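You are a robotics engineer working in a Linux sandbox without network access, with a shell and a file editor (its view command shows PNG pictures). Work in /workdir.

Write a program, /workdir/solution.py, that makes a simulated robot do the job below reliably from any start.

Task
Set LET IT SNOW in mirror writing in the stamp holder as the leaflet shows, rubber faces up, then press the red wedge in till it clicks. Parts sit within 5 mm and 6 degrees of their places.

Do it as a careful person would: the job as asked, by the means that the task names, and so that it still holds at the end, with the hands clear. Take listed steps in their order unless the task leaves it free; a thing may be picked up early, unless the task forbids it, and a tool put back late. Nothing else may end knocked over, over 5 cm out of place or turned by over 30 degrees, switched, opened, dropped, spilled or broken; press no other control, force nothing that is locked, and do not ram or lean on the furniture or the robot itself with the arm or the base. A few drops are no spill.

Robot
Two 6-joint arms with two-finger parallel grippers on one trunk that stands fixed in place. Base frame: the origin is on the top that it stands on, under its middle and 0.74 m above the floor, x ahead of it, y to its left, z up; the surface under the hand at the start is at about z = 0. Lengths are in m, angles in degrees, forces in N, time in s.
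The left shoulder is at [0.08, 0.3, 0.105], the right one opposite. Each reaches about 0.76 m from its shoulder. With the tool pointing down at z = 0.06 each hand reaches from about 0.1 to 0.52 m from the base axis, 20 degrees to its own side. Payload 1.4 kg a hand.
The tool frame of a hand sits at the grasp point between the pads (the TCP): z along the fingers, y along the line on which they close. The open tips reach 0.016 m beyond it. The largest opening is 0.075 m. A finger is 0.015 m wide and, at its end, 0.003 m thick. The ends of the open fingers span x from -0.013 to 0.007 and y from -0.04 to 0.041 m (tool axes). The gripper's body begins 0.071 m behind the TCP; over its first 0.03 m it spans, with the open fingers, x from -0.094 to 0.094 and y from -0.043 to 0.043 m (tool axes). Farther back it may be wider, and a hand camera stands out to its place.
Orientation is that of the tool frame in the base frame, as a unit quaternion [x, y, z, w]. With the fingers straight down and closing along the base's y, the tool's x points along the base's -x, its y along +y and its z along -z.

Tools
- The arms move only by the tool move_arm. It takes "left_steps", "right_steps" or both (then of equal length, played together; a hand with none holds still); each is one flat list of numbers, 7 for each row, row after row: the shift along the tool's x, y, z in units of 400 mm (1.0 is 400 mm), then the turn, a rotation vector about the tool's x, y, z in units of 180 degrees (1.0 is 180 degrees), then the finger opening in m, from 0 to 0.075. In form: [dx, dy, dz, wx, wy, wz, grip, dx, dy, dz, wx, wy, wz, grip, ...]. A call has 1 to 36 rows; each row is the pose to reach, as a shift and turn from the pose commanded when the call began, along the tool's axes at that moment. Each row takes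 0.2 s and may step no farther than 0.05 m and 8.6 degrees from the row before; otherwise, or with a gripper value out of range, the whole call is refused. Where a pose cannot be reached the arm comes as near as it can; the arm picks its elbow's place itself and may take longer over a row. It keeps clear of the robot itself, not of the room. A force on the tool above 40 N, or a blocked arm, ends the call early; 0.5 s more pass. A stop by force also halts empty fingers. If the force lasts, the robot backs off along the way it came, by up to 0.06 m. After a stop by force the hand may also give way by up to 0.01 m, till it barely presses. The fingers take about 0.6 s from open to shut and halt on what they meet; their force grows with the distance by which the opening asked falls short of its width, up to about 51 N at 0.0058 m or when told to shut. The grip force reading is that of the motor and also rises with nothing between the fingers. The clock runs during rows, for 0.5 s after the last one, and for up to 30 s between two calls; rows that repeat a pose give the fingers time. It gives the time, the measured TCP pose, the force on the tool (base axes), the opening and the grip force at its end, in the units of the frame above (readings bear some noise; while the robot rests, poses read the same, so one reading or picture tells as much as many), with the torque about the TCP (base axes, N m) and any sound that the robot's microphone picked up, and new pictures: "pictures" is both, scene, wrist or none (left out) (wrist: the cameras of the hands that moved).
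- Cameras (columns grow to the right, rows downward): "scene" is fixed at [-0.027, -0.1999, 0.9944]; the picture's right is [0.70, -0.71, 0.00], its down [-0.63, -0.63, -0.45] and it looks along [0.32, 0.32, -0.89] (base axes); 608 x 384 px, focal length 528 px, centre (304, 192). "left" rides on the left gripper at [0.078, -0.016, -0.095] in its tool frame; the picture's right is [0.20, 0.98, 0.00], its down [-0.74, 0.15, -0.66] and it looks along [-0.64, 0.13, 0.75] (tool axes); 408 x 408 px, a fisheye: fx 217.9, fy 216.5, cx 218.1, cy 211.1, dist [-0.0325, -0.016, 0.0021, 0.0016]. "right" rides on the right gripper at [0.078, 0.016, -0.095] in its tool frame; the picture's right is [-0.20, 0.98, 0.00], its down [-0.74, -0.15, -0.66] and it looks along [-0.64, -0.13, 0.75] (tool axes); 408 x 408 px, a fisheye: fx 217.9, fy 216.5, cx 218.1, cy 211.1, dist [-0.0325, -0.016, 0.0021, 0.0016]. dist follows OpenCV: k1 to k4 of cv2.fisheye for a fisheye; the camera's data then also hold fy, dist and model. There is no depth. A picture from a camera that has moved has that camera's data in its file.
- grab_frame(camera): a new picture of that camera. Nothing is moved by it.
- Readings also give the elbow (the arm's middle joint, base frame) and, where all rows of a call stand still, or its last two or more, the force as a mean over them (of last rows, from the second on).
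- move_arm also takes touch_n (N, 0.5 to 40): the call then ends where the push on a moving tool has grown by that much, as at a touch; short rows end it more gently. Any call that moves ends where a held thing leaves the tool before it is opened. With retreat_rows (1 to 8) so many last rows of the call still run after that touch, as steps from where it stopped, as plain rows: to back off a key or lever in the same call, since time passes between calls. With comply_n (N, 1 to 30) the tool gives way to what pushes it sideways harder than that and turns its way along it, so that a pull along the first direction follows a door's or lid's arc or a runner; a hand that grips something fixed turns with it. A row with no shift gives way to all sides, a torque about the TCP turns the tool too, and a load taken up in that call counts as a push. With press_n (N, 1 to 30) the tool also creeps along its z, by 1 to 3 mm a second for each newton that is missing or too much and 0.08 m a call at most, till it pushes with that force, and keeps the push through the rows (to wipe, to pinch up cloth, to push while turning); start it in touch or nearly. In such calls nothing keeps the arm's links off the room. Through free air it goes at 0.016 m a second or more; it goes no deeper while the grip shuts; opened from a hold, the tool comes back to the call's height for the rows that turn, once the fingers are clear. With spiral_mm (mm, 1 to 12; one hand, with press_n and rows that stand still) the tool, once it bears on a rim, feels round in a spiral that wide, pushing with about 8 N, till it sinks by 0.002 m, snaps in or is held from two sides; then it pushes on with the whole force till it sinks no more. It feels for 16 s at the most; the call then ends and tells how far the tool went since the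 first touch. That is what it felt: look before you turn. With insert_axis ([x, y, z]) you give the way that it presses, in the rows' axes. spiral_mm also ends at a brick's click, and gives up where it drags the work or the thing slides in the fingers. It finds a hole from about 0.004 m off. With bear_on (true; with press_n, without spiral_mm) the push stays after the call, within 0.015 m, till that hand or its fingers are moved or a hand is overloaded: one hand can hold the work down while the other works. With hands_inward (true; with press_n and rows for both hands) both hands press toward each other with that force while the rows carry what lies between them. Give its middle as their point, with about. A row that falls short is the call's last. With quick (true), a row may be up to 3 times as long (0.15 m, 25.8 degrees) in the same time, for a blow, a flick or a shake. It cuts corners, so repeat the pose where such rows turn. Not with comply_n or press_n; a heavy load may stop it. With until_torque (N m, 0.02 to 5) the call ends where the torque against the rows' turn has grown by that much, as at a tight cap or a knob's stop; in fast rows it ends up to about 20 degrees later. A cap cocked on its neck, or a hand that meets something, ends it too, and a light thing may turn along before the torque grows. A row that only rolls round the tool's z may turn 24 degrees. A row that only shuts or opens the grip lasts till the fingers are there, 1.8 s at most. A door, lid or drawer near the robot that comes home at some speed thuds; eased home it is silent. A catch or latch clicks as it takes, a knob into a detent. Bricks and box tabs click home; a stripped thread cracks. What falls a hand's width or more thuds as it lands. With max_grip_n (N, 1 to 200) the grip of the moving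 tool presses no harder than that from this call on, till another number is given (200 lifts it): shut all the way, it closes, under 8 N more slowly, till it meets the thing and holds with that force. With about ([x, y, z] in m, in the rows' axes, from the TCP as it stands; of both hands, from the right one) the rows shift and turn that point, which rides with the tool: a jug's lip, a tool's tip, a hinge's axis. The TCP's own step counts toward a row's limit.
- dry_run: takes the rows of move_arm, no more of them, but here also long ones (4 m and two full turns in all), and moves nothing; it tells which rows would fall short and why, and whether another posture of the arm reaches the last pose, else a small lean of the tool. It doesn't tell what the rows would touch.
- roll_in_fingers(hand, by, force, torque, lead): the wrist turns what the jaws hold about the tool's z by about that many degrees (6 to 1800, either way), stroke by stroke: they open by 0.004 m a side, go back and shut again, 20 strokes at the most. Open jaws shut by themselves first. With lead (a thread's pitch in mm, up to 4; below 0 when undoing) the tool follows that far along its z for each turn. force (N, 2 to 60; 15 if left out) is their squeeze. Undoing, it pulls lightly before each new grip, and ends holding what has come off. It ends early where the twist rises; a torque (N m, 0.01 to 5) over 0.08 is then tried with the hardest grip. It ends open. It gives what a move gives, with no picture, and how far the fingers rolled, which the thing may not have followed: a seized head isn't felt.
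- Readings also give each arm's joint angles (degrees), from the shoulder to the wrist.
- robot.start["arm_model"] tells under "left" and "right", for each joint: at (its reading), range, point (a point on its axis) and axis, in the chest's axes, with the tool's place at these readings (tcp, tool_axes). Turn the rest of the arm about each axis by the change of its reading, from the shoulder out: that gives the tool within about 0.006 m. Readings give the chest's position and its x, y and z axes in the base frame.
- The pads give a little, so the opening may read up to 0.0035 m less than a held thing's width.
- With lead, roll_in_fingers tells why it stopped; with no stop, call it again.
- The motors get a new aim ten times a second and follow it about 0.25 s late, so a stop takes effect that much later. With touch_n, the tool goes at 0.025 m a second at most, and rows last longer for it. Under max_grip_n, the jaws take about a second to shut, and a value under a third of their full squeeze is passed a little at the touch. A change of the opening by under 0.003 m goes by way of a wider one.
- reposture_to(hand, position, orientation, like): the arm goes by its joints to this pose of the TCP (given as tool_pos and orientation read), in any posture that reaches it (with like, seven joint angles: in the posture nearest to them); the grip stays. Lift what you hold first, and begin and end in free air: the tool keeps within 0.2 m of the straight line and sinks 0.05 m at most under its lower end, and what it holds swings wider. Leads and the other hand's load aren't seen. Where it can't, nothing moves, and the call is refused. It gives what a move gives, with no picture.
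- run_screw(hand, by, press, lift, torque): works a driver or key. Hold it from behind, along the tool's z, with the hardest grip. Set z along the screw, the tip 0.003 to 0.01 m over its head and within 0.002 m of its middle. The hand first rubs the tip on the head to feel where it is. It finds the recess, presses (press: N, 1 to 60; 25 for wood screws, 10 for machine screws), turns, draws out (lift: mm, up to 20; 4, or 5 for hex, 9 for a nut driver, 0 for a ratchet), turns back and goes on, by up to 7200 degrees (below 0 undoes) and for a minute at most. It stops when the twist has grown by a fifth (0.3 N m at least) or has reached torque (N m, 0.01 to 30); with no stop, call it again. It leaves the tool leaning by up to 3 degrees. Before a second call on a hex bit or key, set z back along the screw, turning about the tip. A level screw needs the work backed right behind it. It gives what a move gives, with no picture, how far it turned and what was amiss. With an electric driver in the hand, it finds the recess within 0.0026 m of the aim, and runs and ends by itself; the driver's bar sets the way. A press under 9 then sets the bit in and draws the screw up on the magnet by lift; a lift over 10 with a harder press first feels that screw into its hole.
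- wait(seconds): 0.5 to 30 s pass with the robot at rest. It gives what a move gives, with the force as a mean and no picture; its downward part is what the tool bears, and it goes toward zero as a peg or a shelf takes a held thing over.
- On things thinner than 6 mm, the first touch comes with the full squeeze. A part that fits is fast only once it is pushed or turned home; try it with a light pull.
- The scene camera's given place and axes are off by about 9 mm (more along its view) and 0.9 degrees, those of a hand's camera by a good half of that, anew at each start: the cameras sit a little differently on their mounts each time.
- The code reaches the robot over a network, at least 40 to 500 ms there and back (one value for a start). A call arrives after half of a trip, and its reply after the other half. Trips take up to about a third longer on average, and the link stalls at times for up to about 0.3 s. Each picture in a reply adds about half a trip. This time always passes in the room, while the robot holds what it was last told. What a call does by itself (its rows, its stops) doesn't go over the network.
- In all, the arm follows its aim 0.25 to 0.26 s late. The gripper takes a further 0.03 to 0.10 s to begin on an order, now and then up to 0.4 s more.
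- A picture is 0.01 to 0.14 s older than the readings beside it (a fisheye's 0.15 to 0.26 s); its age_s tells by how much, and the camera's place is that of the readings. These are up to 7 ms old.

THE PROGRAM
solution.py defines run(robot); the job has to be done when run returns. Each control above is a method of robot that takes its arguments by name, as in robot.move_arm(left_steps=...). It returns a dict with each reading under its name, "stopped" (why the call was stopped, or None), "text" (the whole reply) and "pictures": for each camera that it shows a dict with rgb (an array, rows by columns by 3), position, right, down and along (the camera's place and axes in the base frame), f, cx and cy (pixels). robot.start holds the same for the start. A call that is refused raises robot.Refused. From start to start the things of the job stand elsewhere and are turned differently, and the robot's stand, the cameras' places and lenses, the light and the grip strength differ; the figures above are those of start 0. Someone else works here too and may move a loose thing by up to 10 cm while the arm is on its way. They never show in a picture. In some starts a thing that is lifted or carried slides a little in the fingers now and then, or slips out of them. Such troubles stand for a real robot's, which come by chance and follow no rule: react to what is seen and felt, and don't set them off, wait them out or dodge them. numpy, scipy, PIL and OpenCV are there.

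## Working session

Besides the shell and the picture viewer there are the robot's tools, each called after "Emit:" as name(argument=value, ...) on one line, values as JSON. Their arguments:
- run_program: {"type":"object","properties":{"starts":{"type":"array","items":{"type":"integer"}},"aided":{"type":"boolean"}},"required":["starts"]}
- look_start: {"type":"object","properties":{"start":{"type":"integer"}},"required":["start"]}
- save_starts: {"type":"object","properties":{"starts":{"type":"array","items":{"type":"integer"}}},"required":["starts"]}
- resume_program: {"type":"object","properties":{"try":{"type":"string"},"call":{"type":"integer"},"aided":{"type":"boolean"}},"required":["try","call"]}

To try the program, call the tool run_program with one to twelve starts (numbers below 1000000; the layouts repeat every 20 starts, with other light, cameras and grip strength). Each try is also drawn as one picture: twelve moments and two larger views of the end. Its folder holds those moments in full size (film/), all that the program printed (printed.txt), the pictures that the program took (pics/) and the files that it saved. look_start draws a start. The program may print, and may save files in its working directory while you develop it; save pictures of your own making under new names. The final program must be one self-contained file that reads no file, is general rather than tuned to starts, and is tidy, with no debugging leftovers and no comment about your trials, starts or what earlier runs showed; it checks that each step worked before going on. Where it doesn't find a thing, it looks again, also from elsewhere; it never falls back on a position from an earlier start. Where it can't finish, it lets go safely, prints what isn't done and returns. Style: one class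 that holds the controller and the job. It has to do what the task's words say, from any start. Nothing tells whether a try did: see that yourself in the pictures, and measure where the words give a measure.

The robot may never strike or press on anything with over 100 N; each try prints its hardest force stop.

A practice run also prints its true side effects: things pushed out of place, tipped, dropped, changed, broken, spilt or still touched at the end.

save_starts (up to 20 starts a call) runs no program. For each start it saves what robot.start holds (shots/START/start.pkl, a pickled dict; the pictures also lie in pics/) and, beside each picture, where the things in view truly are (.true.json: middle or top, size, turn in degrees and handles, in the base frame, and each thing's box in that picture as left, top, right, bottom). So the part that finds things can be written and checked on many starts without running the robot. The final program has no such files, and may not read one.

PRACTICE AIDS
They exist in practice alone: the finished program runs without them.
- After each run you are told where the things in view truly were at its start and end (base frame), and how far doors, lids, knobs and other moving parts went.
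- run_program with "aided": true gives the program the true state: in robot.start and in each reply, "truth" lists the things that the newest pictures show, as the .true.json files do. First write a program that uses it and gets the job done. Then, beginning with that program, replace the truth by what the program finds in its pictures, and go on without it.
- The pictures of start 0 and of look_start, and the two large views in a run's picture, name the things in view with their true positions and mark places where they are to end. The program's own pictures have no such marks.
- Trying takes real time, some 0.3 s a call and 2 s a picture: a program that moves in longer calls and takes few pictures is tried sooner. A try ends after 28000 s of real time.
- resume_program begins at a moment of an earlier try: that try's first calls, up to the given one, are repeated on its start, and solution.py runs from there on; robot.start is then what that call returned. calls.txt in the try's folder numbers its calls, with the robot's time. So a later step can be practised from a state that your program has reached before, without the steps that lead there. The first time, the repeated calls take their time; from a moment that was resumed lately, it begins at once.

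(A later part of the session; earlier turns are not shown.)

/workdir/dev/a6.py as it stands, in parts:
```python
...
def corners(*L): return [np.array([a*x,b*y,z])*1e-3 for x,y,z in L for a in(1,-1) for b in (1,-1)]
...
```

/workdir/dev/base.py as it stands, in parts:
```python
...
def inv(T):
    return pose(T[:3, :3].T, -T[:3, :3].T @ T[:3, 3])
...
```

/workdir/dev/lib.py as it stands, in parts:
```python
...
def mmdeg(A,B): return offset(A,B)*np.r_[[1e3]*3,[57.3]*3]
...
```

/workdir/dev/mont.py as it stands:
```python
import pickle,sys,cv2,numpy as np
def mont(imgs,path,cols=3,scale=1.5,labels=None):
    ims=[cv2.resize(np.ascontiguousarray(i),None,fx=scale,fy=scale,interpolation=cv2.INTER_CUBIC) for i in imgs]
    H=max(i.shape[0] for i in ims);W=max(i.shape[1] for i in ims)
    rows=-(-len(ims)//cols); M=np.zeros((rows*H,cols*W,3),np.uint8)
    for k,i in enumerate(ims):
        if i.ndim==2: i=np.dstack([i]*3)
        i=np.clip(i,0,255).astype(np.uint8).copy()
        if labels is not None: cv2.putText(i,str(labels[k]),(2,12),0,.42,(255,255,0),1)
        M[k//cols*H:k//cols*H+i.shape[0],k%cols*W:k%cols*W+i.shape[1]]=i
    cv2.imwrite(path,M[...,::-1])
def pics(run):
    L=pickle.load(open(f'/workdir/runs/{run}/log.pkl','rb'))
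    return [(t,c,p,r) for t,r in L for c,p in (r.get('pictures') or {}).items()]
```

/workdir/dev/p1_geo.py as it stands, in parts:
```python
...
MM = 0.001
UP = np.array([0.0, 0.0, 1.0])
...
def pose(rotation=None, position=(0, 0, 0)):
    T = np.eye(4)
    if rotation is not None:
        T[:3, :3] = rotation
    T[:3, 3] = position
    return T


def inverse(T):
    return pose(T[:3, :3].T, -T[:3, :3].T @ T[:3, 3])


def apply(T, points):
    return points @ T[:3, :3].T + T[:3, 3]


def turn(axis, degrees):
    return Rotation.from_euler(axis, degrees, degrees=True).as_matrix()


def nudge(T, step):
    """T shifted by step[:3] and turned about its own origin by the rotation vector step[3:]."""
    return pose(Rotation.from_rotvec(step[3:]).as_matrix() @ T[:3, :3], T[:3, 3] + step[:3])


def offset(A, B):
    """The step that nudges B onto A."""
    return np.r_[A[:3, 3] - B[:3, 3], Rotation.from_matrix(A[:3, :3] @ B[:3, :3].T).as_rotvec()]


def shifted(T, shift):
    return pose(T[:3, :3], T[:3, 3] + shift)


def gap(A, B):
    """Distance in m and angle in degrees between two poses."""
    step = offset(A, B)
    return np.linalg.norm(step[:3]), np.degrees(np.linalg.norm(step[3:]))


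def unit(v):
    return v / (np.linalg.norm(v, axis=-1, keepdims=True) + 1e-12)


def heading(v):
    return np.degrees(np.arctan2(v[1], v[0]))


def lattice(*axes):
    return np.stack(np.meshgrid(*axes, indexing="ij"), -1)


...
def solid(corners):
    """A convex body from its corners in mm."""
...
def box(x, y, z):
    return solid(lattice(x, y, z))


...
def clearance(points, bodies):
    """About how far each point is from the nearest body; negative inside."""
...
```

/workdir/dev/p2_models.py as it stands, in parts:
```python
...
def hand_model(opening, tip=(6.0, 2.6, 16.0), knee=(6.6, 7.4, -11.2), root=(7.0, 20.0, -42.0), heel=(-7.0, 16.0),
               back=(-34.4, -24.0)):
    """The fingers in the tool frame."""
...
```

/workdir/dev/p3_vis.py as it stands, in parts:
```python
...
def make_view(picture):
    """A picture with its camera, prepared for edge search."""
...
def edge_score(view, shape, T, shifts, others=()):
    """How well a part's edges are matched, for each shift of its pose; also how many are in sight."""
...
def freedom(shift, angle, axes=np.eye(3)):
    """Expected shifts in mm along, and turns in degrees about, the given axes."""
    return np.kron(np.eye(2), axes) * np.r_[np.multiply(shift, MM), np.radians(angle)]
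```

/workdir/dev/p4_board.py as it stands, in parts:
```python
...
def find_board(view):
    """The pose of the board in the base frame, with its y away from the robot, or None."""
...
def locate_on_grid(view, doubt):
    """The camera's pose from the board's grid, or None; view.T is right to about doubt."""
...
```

```bash
cd /workdir/dev; cat > p6_arm.py <<'E'

# ---------------------------------------------------------------- arms

JOINTS = [0, 1, 3, 4, 5, 6]
STRETCHED = np.array([[0, 0, 90, 0, 90, 0.0]])
DOWN = np.diag([-1.0, 1.0, -1.0])
# What is calibrated: the arm's stand and the camera's mount (m, rad), and for each joint
# its zero, gain, sag and backlash (degrees). DRIFT is how far each may wander between pictures.
DOUBT = np.r_[[0.015, 0.015, 0.005], [0.02] * 3, [0.007] * 3, [0.012] * 3, [2.0] * 6, [0.7] * 6, [3.0] * 6, [0.06] * 6]
DRIFT = np.r_[[0.0002] * 3, [0.0] * 9, [0.04] * 6, [0.0] * 18]
BACKLASH = np.array([0.13, 0.05, 0.03, 0.1, 0.13, 0.16])


def tool_reading(reply, side):
    return pose(Rotation.from_quat(reply[side + "_orientation"]).as_matrix(), reply[side + "_tool_pos"])


def make_arm(side, start, base):
    """One arm. Its readings are taken about its foot, and base is the pose of the robot."""
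    data = start["arm_model"][side]
    at, limits, points, axes = [np.array(data[key], float)[JOINTS] for key in ("at", "range", "point", "axis")]
    foot = (points[0] + start["chest position"]) * (1, 1, 0)
    origin = np.array(start["chest position"]) - foot
    tool = pose(Rotation.from_matrix(np.array(data["tool_axes"]).T).as_matrix(), data["tcp"] + origin)
    mount = inverse(tool_reading(start, side)) @ make_view(start["pictures"][side]).T
    arm = Record(side=side, at=at, limits=limits, points=points + origin, axes=unit(axes), tool=tool, foot=foot,
                 stand=shifted(base, base[:3, :3] @ foot), mount=mount, hand=inverse(mount),
                 errors=np.r_[np.zeros(30), -BACKLASH], covariance=np.diag(DOUBT ** 2), play=np.zeros(6),
                 aim=shifted(tool_reading(start, side), -foot), opening=0.075, held=None, lost=0)
    (arm.rest,), (points,), (axes,) = chain(arm, STRETCHED)
    arm.bends = np.vstack([points[1:4, ::2], (points[4, 0], points[5, 2])]) @ (1, 1j)
    arm.wrist = apply(inverse(arm.rest), np.array([points[4, 0], 0, points[5, 2]]))
    arm.signs = np.sign([axes[0, 2], 1, 1, 1, axes[4, 2], axes[5, 0]])
    arm.q = solve(arm, arm.aim[None])[0]
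    return arm


def chain(arm, q):
    """Tool poses, and points and axes of the joints, for rows of joint angles."""
    T, points, axes = np.eye(4), [], []
    for point, axis, angles in zip(arm.points, arm.axes, (q - arm.at).T):
        link = np.tile(np.eye(4), (len(q), 1, 1))
        link[:, :3, :3] = Rotation.from_rotvec(np.outer(angles, axis), degrees=True).as_matrix()
        link[:, :3, 3] = point - link[:, :3, :3] @ point
        T = T @ link
        points.append(T[:, :3, :3] @ point + T[:, :3, 3])
        axes.append(T[:, :3, :3] @ axis)
    return T @ arm.tool, np.stack(points, 1), np.stack(axes, 1)


def solve(arm, tools):
    """Joint angles for tool poses; the elbow comes out straight where they are too far away."""
    wrist = tools[:, :3, :3] @ arm.wrist + tools[:, :3, 3]
    swing = np.arctan2(wrist[:, 1], wrist[:, 0])
    M = Rotation.from_rotvec(-np.outer(swing, UP)).as_matrix() @ tools[:, :3, :3] @ arm.rest[:3, :3].T
    pitch = np.arctan2(M[:, 0, 0], M[:, 2, 0]) % (2 * np.pi) - np.pi / 2
    yaw, roll = np.arcsin(M[:, 1, 0].clip(-1, 1)), np.arctan2(-M[:, 1, 2], M[:, 1, 1])
    upper, fore, link = np.diff(arm.bends)
    span = np.hypot(wrist[:, 0], wrist[:, 1]) + 1j * wrist[:, 2] - link * np.exp(-1j * pitch) - arm.bends[0]
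    cosine = (abs(span) ** 2 - abs(upper) ** 2 - abs(fore) ** 2) / (2 * abs(upper * fore))
    elbow = np.arccos(cosine.clip(-1, 1)) + np.angle(fore / upper)
    shoulder = np.angle((upper + fore * np.exp(-1j * elbow)) / span)
    return STRETCHED + arm.signs * np.degrees(np.c_[swing, shoulder, elbow, pitch - shoulder - elbow, yaw, roll])


def joint_errors(arm, q, play, errors):
    tools, points, axes = chain(arm, q)
    weight = tools[:, :3, 3] - 0.11 * tools[:, :3, 2] - 0.03 * tools[:, :3, 0]
    load = (np.cross(UP, weight[:, None] - points) * axes).sum(2)
    zero, gain, sag, backlash = errors[12:].reshape(4, 6)
    return zero + gain * (q - arm.at) / 90 + sag * load + backlash * play


def camera_poses(arm, q, play, errors):
    """Where the hand's camera truly is at these joint readings."""
    tools = chain(arm, q + joint_errors(arm, q, play, errors))[0]
    return nudge(arm.stand, errors[:6]) @ tools @ nudge(arm.mount, errors[6:12])


def hand_pose(arm):
    return camera_poses(arm, arm.q[None], arm.play, arm.errors)[0] @ arm.hand


def joints_for(arm, hands, play=0.0):
    """The joint readings that truly bring the hand to these poses."""
    stand, hand = nudge(arm.stand, arm.errors[:6]), nudge(arm.mount, arm.errors[6:12]) @ arm.hand
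    q = solve(arm, inverse(stand) @ hands @ inverse(hand))
    return q - joint_errors(arm, q - arm.errors[12:18], play, arm.errors)


def leeway(arm, hands):
    """Degrees that the joints have to spare at these hand poses."""
    q = joints_for(arm, hands)
    room = np.minimum(q - arm.limits[:, 0], arm.limits[:, 1] - q) - (0, 0, 30, 0, 15, 0)
    return room.min(1)


def within_reach(arm, hand):
    """The pose, leaning outward as little as the arm needs, or None."""
    sideways = unit(np.cross(hand[:3, 3] - arm.stand[:3, 3], UP))
    leaning = np.tile(hand, (25, 1, 1))
    leaning[:, :3, :3] = Rotation.from_rotvec(np.outer(np.arange(25) * 1.5, sideways), degrees=True).as_matrix() @ hand[:3, :3]
    reached = leeway(arm, leaning) > 1
    return leaning[reached.argmax()] if reached.any() else None


def take_reading(arm, tool):
    q = solve(arm, shifted(tool, -arm.foot)[None])[0]
    arm.play, arm.q = np.clip(arm.play + (q - arm.q) / BACKLASH / 1.5, -1, 1), q


def camera_estimate(arm):
    """The camera's expected pose, how that hangs on the errors, and its covariance."""
    steps = np.diag(DOUBT * 1e-3)
    expected, *varied = [camera_poses(arm, arm.q[None], arm.play, arm.errors + s)[0] for s in [0, *steps]]
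    rows = np.array([offset(T, expected) for T in varied]).T / steps.diagonal()
    return expected, rows, rows @ arm.covariance @ rows.T + np.diag(np.r_[[0.0003] * 3, [0.002] * 3] ** 2)


def calibrate(arm, view):
    """Sets the view's true pose from the grid or else from the arm, and learns from the difference."""
    arm.covariance = arm.covariance + np.diag(DRIFT ** 2)
    view.T, rows, spread = camera_estimate(arm)
    found = locate_on_grid(view, np.sqrt(spread[0, 0] + spread[1, 1]) + 2 * MM)
    miss = offset(view.T if found is None else found, view.T)
    view.located = found is not None and (miss @ np.linalg.solve(spread, miss) < 250 or arm.lost >= 2)
    if view.located:
        if arm.lost >= 2:
            arm.covariance = arm.covariance + np.diag(DOUBT ** 2) / 10
            _, rows, spread = camera_estimate(arm)
        gain = arm.covariance @ rows.T @ np.linalg.inv(spread)
        arm.errors, arm.covariance = arm.errors + gain @ miss, arm.covariance - gain @ spread @ gain.T
        view.T, arm.lost = found, 0
    elif found is not None:
        arm.lost += 1


def find_fingers(arm, views):
    """The hand's pose in its camera's frame, from the fingers in the pictures, or None."""
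    sights = [(Record(**{**vars(view), "T": arm.mount, "fingers": []}), hand_model(view.width)) for view in views]
    shifts = lattice(*[np.arange(-18, 18.1, 1.5) * MM] * 3).reshape(-1, 3)
    score = sum(edge_score(view, shape, pose(), shifts)[0] for view, shape in sights[:4])
    found = fit(sights, pose(None, shifts[score.argmax()]), freedom((5, 5, 5), (0.3, 0.3, 0.3)), reach=3)
    return inverse(arm.mount) @ found.T if found.edges > 0.35 else None


def along(corners, spacing):
    """Points along a line through the corners."""
    pieces = zip(corners[:-1], corners[1:])
    return np.vstack([np.linspace(a, b, int(np.linalg.norm(np.subtract(b, a)) / spacing) + 2) for a, b in pieces])


def hand_outline(opening):
    """Points on the fingers, and on the body and camera of the hand."""
    inner = along([(6.6, 0, -11), (6, 0, 16), (-7, 0, 16), (-26, 0, -11)], 3)
    outer = along([(6.6, 7.4, -11), (6, 2.6, 16), (-7, 2.6, 16), (-26, 5, -11)], 3)
    root = np.vstack([along(line, 8) for line in ([(6.6, 7.4, -11), (7, 20, -42), (-66, 20, -45), (-26, 5, -11)],
                                                  [(7, 0, -11), (7, 0, -42), (-66, 0, -43), (-26, 0, -11)])])
    finger = np.vstack([inner, outer, root]) + (0, opening / MM / 2, 0)
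    body = lattice(np.linspace(-96, 8, 7), np.linspace(-45, 45, 7), (-53, -110, -170)).reshape(-1, 3)
    camera = lattice((70, 85, 100), (-30, -10, 10, 30), (-91, -120)).reshape(-1, 3)
    return np.vstack([finger, finger * (1, -1, 1)]) * MM, np.vstack([body, camera]) * MM


def between(A, B, stride):
    """Evenly spaced poses that lead from A to B, each within a row's reach of the one before."""
    distance, angle = gap(B, A)
    n = int(max(distance / stride, angle / 8)) + 1
    return [nudge(A, offset(B, A) * (i + 1) / n) for i in range(n)]

E
cat > b7.py <<'E'
from lib import *
for run in ('005_start2','005_start17'):
  P=pics(run); st=P[0][3]
  B=find_board(make_view(st['pictures']['scene'])); base=inverse(B)
  for side in('left','right'):
    arm=make_arm(side,st,base); out=[]
    q=np.random.uniform(arm.limits[:,0]*.6+arm.at*.4,arm.limits[:,1]*.6+arm.at*.4,(200,6))
    e=np.abs(solve(arm,chain(arm,q)[0])-q).max(1); print('ik',np.percentile(e,[50,90,100]))
    for t,h,p,r in P[3:]:
        if h!=side: continue
        v=make_view(p); take_reading(arm,v.T@inverse(arm.mount))
        pred=camera_estimate(arm)[0]; calibrate(arm,v)
        out.append(mmdeg(v.T@arm.hand,pred@arm.hand))
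        if not v.located: print('not located')
    out=np.array(out); print(run,side,np.linalg.norm(out[:,:3],axis=1).round(1)); print(out[6:22].std(0), arm.errors[12:].reshape(4,6)[2:].ravel())
    H=hand_pose(arm); print(joints_for(arm,H[None],arm.play)[0]-arm.q)
E
time python b7.py
```

```text
ik [  0.01   0.03 299.22]
005_start2 left [13.7  7.5  1.6  0.9  2.6  0.7  0.1  1.1  0.8  1.   1.8  1.3  0.5  1.3  0.8  0.6  1.   1.5  0.3  1.8  1.9  1.   0.9  0.5  0.2  0.1  0.5  0.8]
[0.75 0.8  0.42 0.17 0.12 0.14] [ 0.    1.29 -0.38  3.62  0.79  0.79 -0.09 -0.04 -0.04 -0.05 -0.11 -0.14]
[-0.    0.01 -0.01  0.    0.    0.  ]
ik [  0.01   0.03 324.9 ]
005_start2 right [11.   9.6  9.4  1.   0.8  1.7  0.5  0.3  0.5  0.4  1.2  0.8  1.4  1.1  0.6  1.5  0.6  0.7  0.4  2.7  1.2  1.   1.4  0.2  0.7  0.3  0.1  0.1]
[0.78 0.7  0.28 0.11 0.11 0.16] [ 0.    0.9  -1.26  2.5   2.89  0.7  -0.13 -0.05 -0.02 -0.06 -0.11 -0.11]
[-0. -0. -0.  0.  0. -0.]
ik [  0.01   0.04 277.86]
005_start17 left [7.  9.3 1.2 3.  5.5 0.5 1.7 1.2 1.6 0.4 0.7 2.  0.8 0.3 0.9 0.9 0.7 0.5 1.2 0.6 1.1 0.9 0.9 0.4 0.2 0.2 0.1 0.1]
[0.56 0.67 0.58 0.11 0.14 0.13] [ 0.    1.84 -0.56  0.5   0.53  1.25 -0.12 -0.03  0.   -0.09 -0.13 -0.17]
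[ 0. -0.  0. -0.  0. -0.]
ik [  0.01   0.02 340.96]
005_start17 right [ 9.4 13.3  2.   1.3  1.2  0.7  1.6  0.7  1.   1.2  0.9  0.9  1.3  0.3  1.   0.9  0.9  0.5  1.8  0.5  0.5  0.8  1.3  0.5  0.3  0.2  0.6  0.5]
[0.45 0.81 0.4  0.11 0.24 0.14] [ 0.    0.22  1.08  3.93  1.4   1.14 -0.14 -0.05  0.02 -0.12 -0.15 -0.21]
[-0.    0.    0.    0.01  0.   -0.01]
real	0m15.659s
user	0m25.805s
sys	0m0.644s
```

```bash
cd /workdir/dev; python - <<'E'
s=open('p6_arm.py').read()
s=s.replace('''    room = np.minimum(q - arm.limits[:, 0], arm.limits[:, 1] - q) - (0, 0, 30, 0, 15, 0)
    return room.min(1)''','''    return np.minimum(q - arm.limits[:, 0] - (0, 0, 25, 0, 15, 0), arm.limits[:, 1] - q - (0, 0, 10, 0, 15, 0)).min(1)''')
s=s.replace("(-53, -110, -170))","(-53, -110, -170, -230))")
open('p6_arm.py','w').write(s)
E
cat > p8_job.py <<'E'

# ---------------------------------------------------------------- the job

SURVEY = [(0.27, -0.11), (0.27, 0.07), (0.09, 0.07), (0.09, -0.11)]
BEST_SIGHT = turn("y", -19) @ UP


class StampSetter:
    def __init__(self, robot):
        self.robot = robot
        self.arms, self.fixtures, self.parts = [], [], []
        self.holder = self.active = self.reply = None

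    # -------- moving

    def read(self, reply):
        self.reply = reply
        for arm in self.arms:
            take_reading(arm, tool_reading(reply, arm.side))

    def width(self, arm):
        return self.reply[arm.side + "_gripper_width"]

    def drive(self, arm, joints, stride=0.04, rest=2, **options):
        """Takes the arm through rows of joint angles. Tells whether it went unstopped."""
        path = [arm.aim]
        for tool in chain(arm, joints)[0]:
            path += between(path[-1], tool, stride)
        path = path[1:] + path[-1:] * rest
        while path:
            steps = np.array([offset(inverse(arm.aim) @ T, pose()) for T in path[:36]])
            jumps = np.linalg.norm(np.diff(steps[:, 3:], axis=0), axis=1) > np.radians(8.5)
            n = np.append(jumps, True).argmax() + 1
            rows = np.c_[steps[:n, :3] / 0.4, steps[:n, 3:] / np.pi, np.full(n, arm.opening)]
            self.read(self.robot.move_arm(**{arm.side + "_steps": rows.ravel().tolist()}, **options))
            arm.aim, path = path[n - 1], path[n:]
            if self.reply["stopped"]:
                arm.aim = chain(arm, arm.q[None])[0][0]
                return False
        return True

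    def bodies(self, without=None):
        things = [p for p in [*self.parts, self.holder] if p and p is not without]
        return [(s, p.T) for p in things for s in MODELS[p.kind].solids]

    def room(self, hand, opening, without=None):
        """How near the hand comes to anything at this pose."""
        bodies = self.fixtures + self.bodies(without)
        fingers, body = [clearance(apply(hand, points), bodies).min() for points in hand_outline(opening)]
        return min(fingers, body - 2 * MM)

    def route(self, arm, goal):
        """Hand poses that lead to the goal with room to spare, or None."""
        start = hand_pose(arm)
        q = joints_for(arm, np.array([start, goal]))
        share = np.linspace(0, 1, int(max(gap(start, goal)[0] / 0.03, np.abs(q[1] - q[0]).max() / 6)) + 2)[1:]
        turns = (camera_poses(arm, q[0] + np.outer(share, q[1] - q[0]), 0.0, arm.errors) @ arm.hand)[:, :3, :3]
        a, b = [(T - arm.stand)[:2, 3] @ (1, 1j) for T in (start, goal)]
        for pull, lift in ((0, 0), (0, 0.025), (0.05, 0.025), (0.1, 0.05), (-0.05, 0.03)):
            bump = np.sin(np.pi * share)
            spot = (abs(a) + share * (abs(b) - abs(a)) - pull * bump) * np.exp(1j * (np.angle(a) + share * np.angle(b / a)))
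            places = np.c_[spot.real, spot.imag, start[2, 3] + share * (goal - start)[2, 3] + lift * bump]
            path = [within_reach(arm, pose(R, p + arm.stand[:3, 3])) for R, p in zip(turns[:-1], places)]
            if all(T is not None and self.room(T, arm.opening, arm.held) > 8 * MM for T in path):
                return path + [goal]
        return None

    def travel(self, arm, goal):
        if self.active not in (None, arm):
            self.park(self.active)
        self.active = arm
        path = self.route(arm, goal)
        return path is not None and self.drive(arm, joints_for(arm, np.array(path)))

    def park(self, arm):
        side = np.sign(arm.foot[1])
        self.travel(arm, arm.stand @ pose(turn("z", 25 * side) @ DOWN, (0.2, 0.13 * side, 0.15)))

    # -------- looking

    def viewpoint(self, arm, target, distance, direction):
        """A pose from which the camera looks at the target about along the direction, and how far off it is."""
        angles = lattice(np.arange(-45, 31, 7.5), np.arange(-40, 41, 20), np.arange(-105, 106, 15)).reshape(-1, 3)
        outward = turn("z", heading(target - arm.stand[:3, 3]))
        hands = np.tile(np.eye(4), (len(angles), 1, 1))
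        hands[:, :3, :3] = outward @ turn("YXZ", angles) @ DOWN
        sights = hands[:, :3, :3] @ BEST_SIGHT
        hands[:, :3, 3] = target - distance * sights - hands[:, :3, :3] @ inverse(arm.hand)[:3, 3]
        cost = np.degrees(np.arccos((sights @ direction).clip(-1, 1)))
        cost += 0.12 * np.abs(joints_for(arm, hands) - arm.q).max(1) + 0.1 * np.abs(angles[:, 1])
        for i in sorted(np.nonzero((leeway(arm, hands) > 5) & (hands[:, 2, 3] > 0.08))[0], key=cost.item)[:60]:
            if self.room(hands[i], arm.opening) > 15 * MM:
                return cost[i], hands[i]
        return np.inf, None

    def picture(self, arm):
        view = make_view(self.robot.grab_frame(camera=arm.side)["pictures"][arm.side])
        take_reading(arm, view.T @ inverse(arm.mount))
        calibrate(arm, view)
        view.width = self.width(arm)
        view.fingers = [(s, view.T @ arm.hand) for s in hand_model(view.width).solids]
        return view

    def survey(self):
        """Photographs the whole board with both hands, which calibrates them."""
        views = []
        for arm in self.arms:
            own = []
            for n, (x, y) in enumerate(SURVEY):
                arm.opening = 0.036 if n == 1 else 0.075
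                goal = self.viewpoint(arm, np.array([-np.sign(arm.foot[1]) * x, y, 0.02]), 0.2, -UP)[1]
                if goal is not None:
                    self.travel(arm, goal)
                own.append(self.picture(arm))
            arm.hand = find_fingers(arm, own)
            for view in own:
                view.fingers = [(s, view.T @ arm.hand) for s in hand_model(view.width).solids]
            views += own
        return views

    def prepare(self):
        start = self.reply = self.robot.start
        base = inverse(find_board(make_view(start["pictures"]["scene"])))
        self.arms = [make_arm(side, start, base) for side in ("left", "right")]
        leaflet = solid([(x, y, z) for x in (-215, 215) for y, z in ((168, 0), (265, 268), (365, 0))])
        self.fixtures = [(box((-900, 900), (-900, 900), (-50, 0)), pose()), (leaflet, pose()),
                         (box((-310, 310), (-150, 150), (0, 9)), pose()),
                         (box((-55, 55), (-55, 55), (0, 45)), base), (box((-35, 35), (-35, 35), (0, 500)), base)]
        self.fixtures += [(box((-45, 45), (-45, 45), (0, 130)), arm.stand) for arm in self.arms]
E
cat > t1.py <<'E'

import pickle,time
def run(robot):
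    job=StampSetter(robot); job.prepare(); t0=time.process_time()
    seen_truth={}
    grab=robot.grab_frame
    class R:
        start=robot.start; move_arm=robot.move_arm
        def grab_frame(s,**k):
            r=grab(**k)
            for t in r.get('truth',[]): seen_truth[(t['name'],tuple(t['centre']))]=t
            return r
    job.robot=R()
    for t in robot.start.get('truth',[]): seen_truth[(t['name'],tuple(t['centre']))]=t
    V=job.survey()
    pickle.dump(([Record(**{k:x for k,x in vars(v).items() if k not in('image','tensor','pixels','usable')}) for v in V],list(seen_truth.values()),job.arms),open('survey.pkl','wb'))
    print([int(v.located) for v in V],job.reply['t'],round(time.process_time()-t0))
E
cat p[0-9]_*.py t1.py > ../solution.py; sed -i 's/^def turn(axis, degrees):/def turn(axis, degrees):/' p1_geo.py; python - <<'E'
import sys; sys.path.insert(0,'/workdir/dev')
from lib import *
st=pickle.load(open('/workdir/shots/0/start.pkl','rb'))
job=StampSetter(Record(start=st)); job.prepare()
for arm in job.arms:
    for x,y in SURVEY:
        t=time.time(); c,g=job.viewpoint(arm,np.array([-np.sign(arm.foot[1])*x,y,.02]),.2,-UP); r=job.route(arm,g)
        print(round(c),g[:3,3],g[:3,2],joints_for(arm,g[None])[0],len(r),round(time.time()-t,2))
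E
```

```text
9 [-0.31 -0.09  0.11] [ 0.16 -0.2  -0.97] [-42.23  10.29 101.92  82.77  90.81  -3.  ] 8 0.03
11 [-0.31  0.04  0.1 ] [ 0.32  0.11 -0.94] [-43.48  19.83  92.03  76.65  71.84  64.38] 11 0.05
11 [-0.14  0.06  0.1 ] [ 0.33 -0.07 -0.94] [-12.47  17.74  94.84  76.17  71.95  63.59] 11 0.06
8 [-0.09 -0.07  0.11] [-0.12 -0.23 -0.97] [ 24.08   5.58 107.31  82.08  90.87  -3.24] 6 0.05
9 [ 0.31 -0.09  0.1 ] [-0.21 -0.27 -0.94] [ 16.28  -1.23 116.99  76.1   73.77  53.07] 9 0.04
11 [0.32 0.08 0.1 ] [-0.3  -0.16 -0.94] [ 5.79 24.52 85.59 77.84 71.58 66.17] 11 0.03
15 [0.14 0.08 0.1 ] [-0.32 -0.17 -0.93] [29.69 37.37 66.53 75.55 68.69 85.47] 15 0.04
11 [ 0.12 -0.08  0.1 ] [-0.12 -0.32 -0.94] [47.32 28.08 80.35 79.19 71.45 67.18] 12 0.03
```

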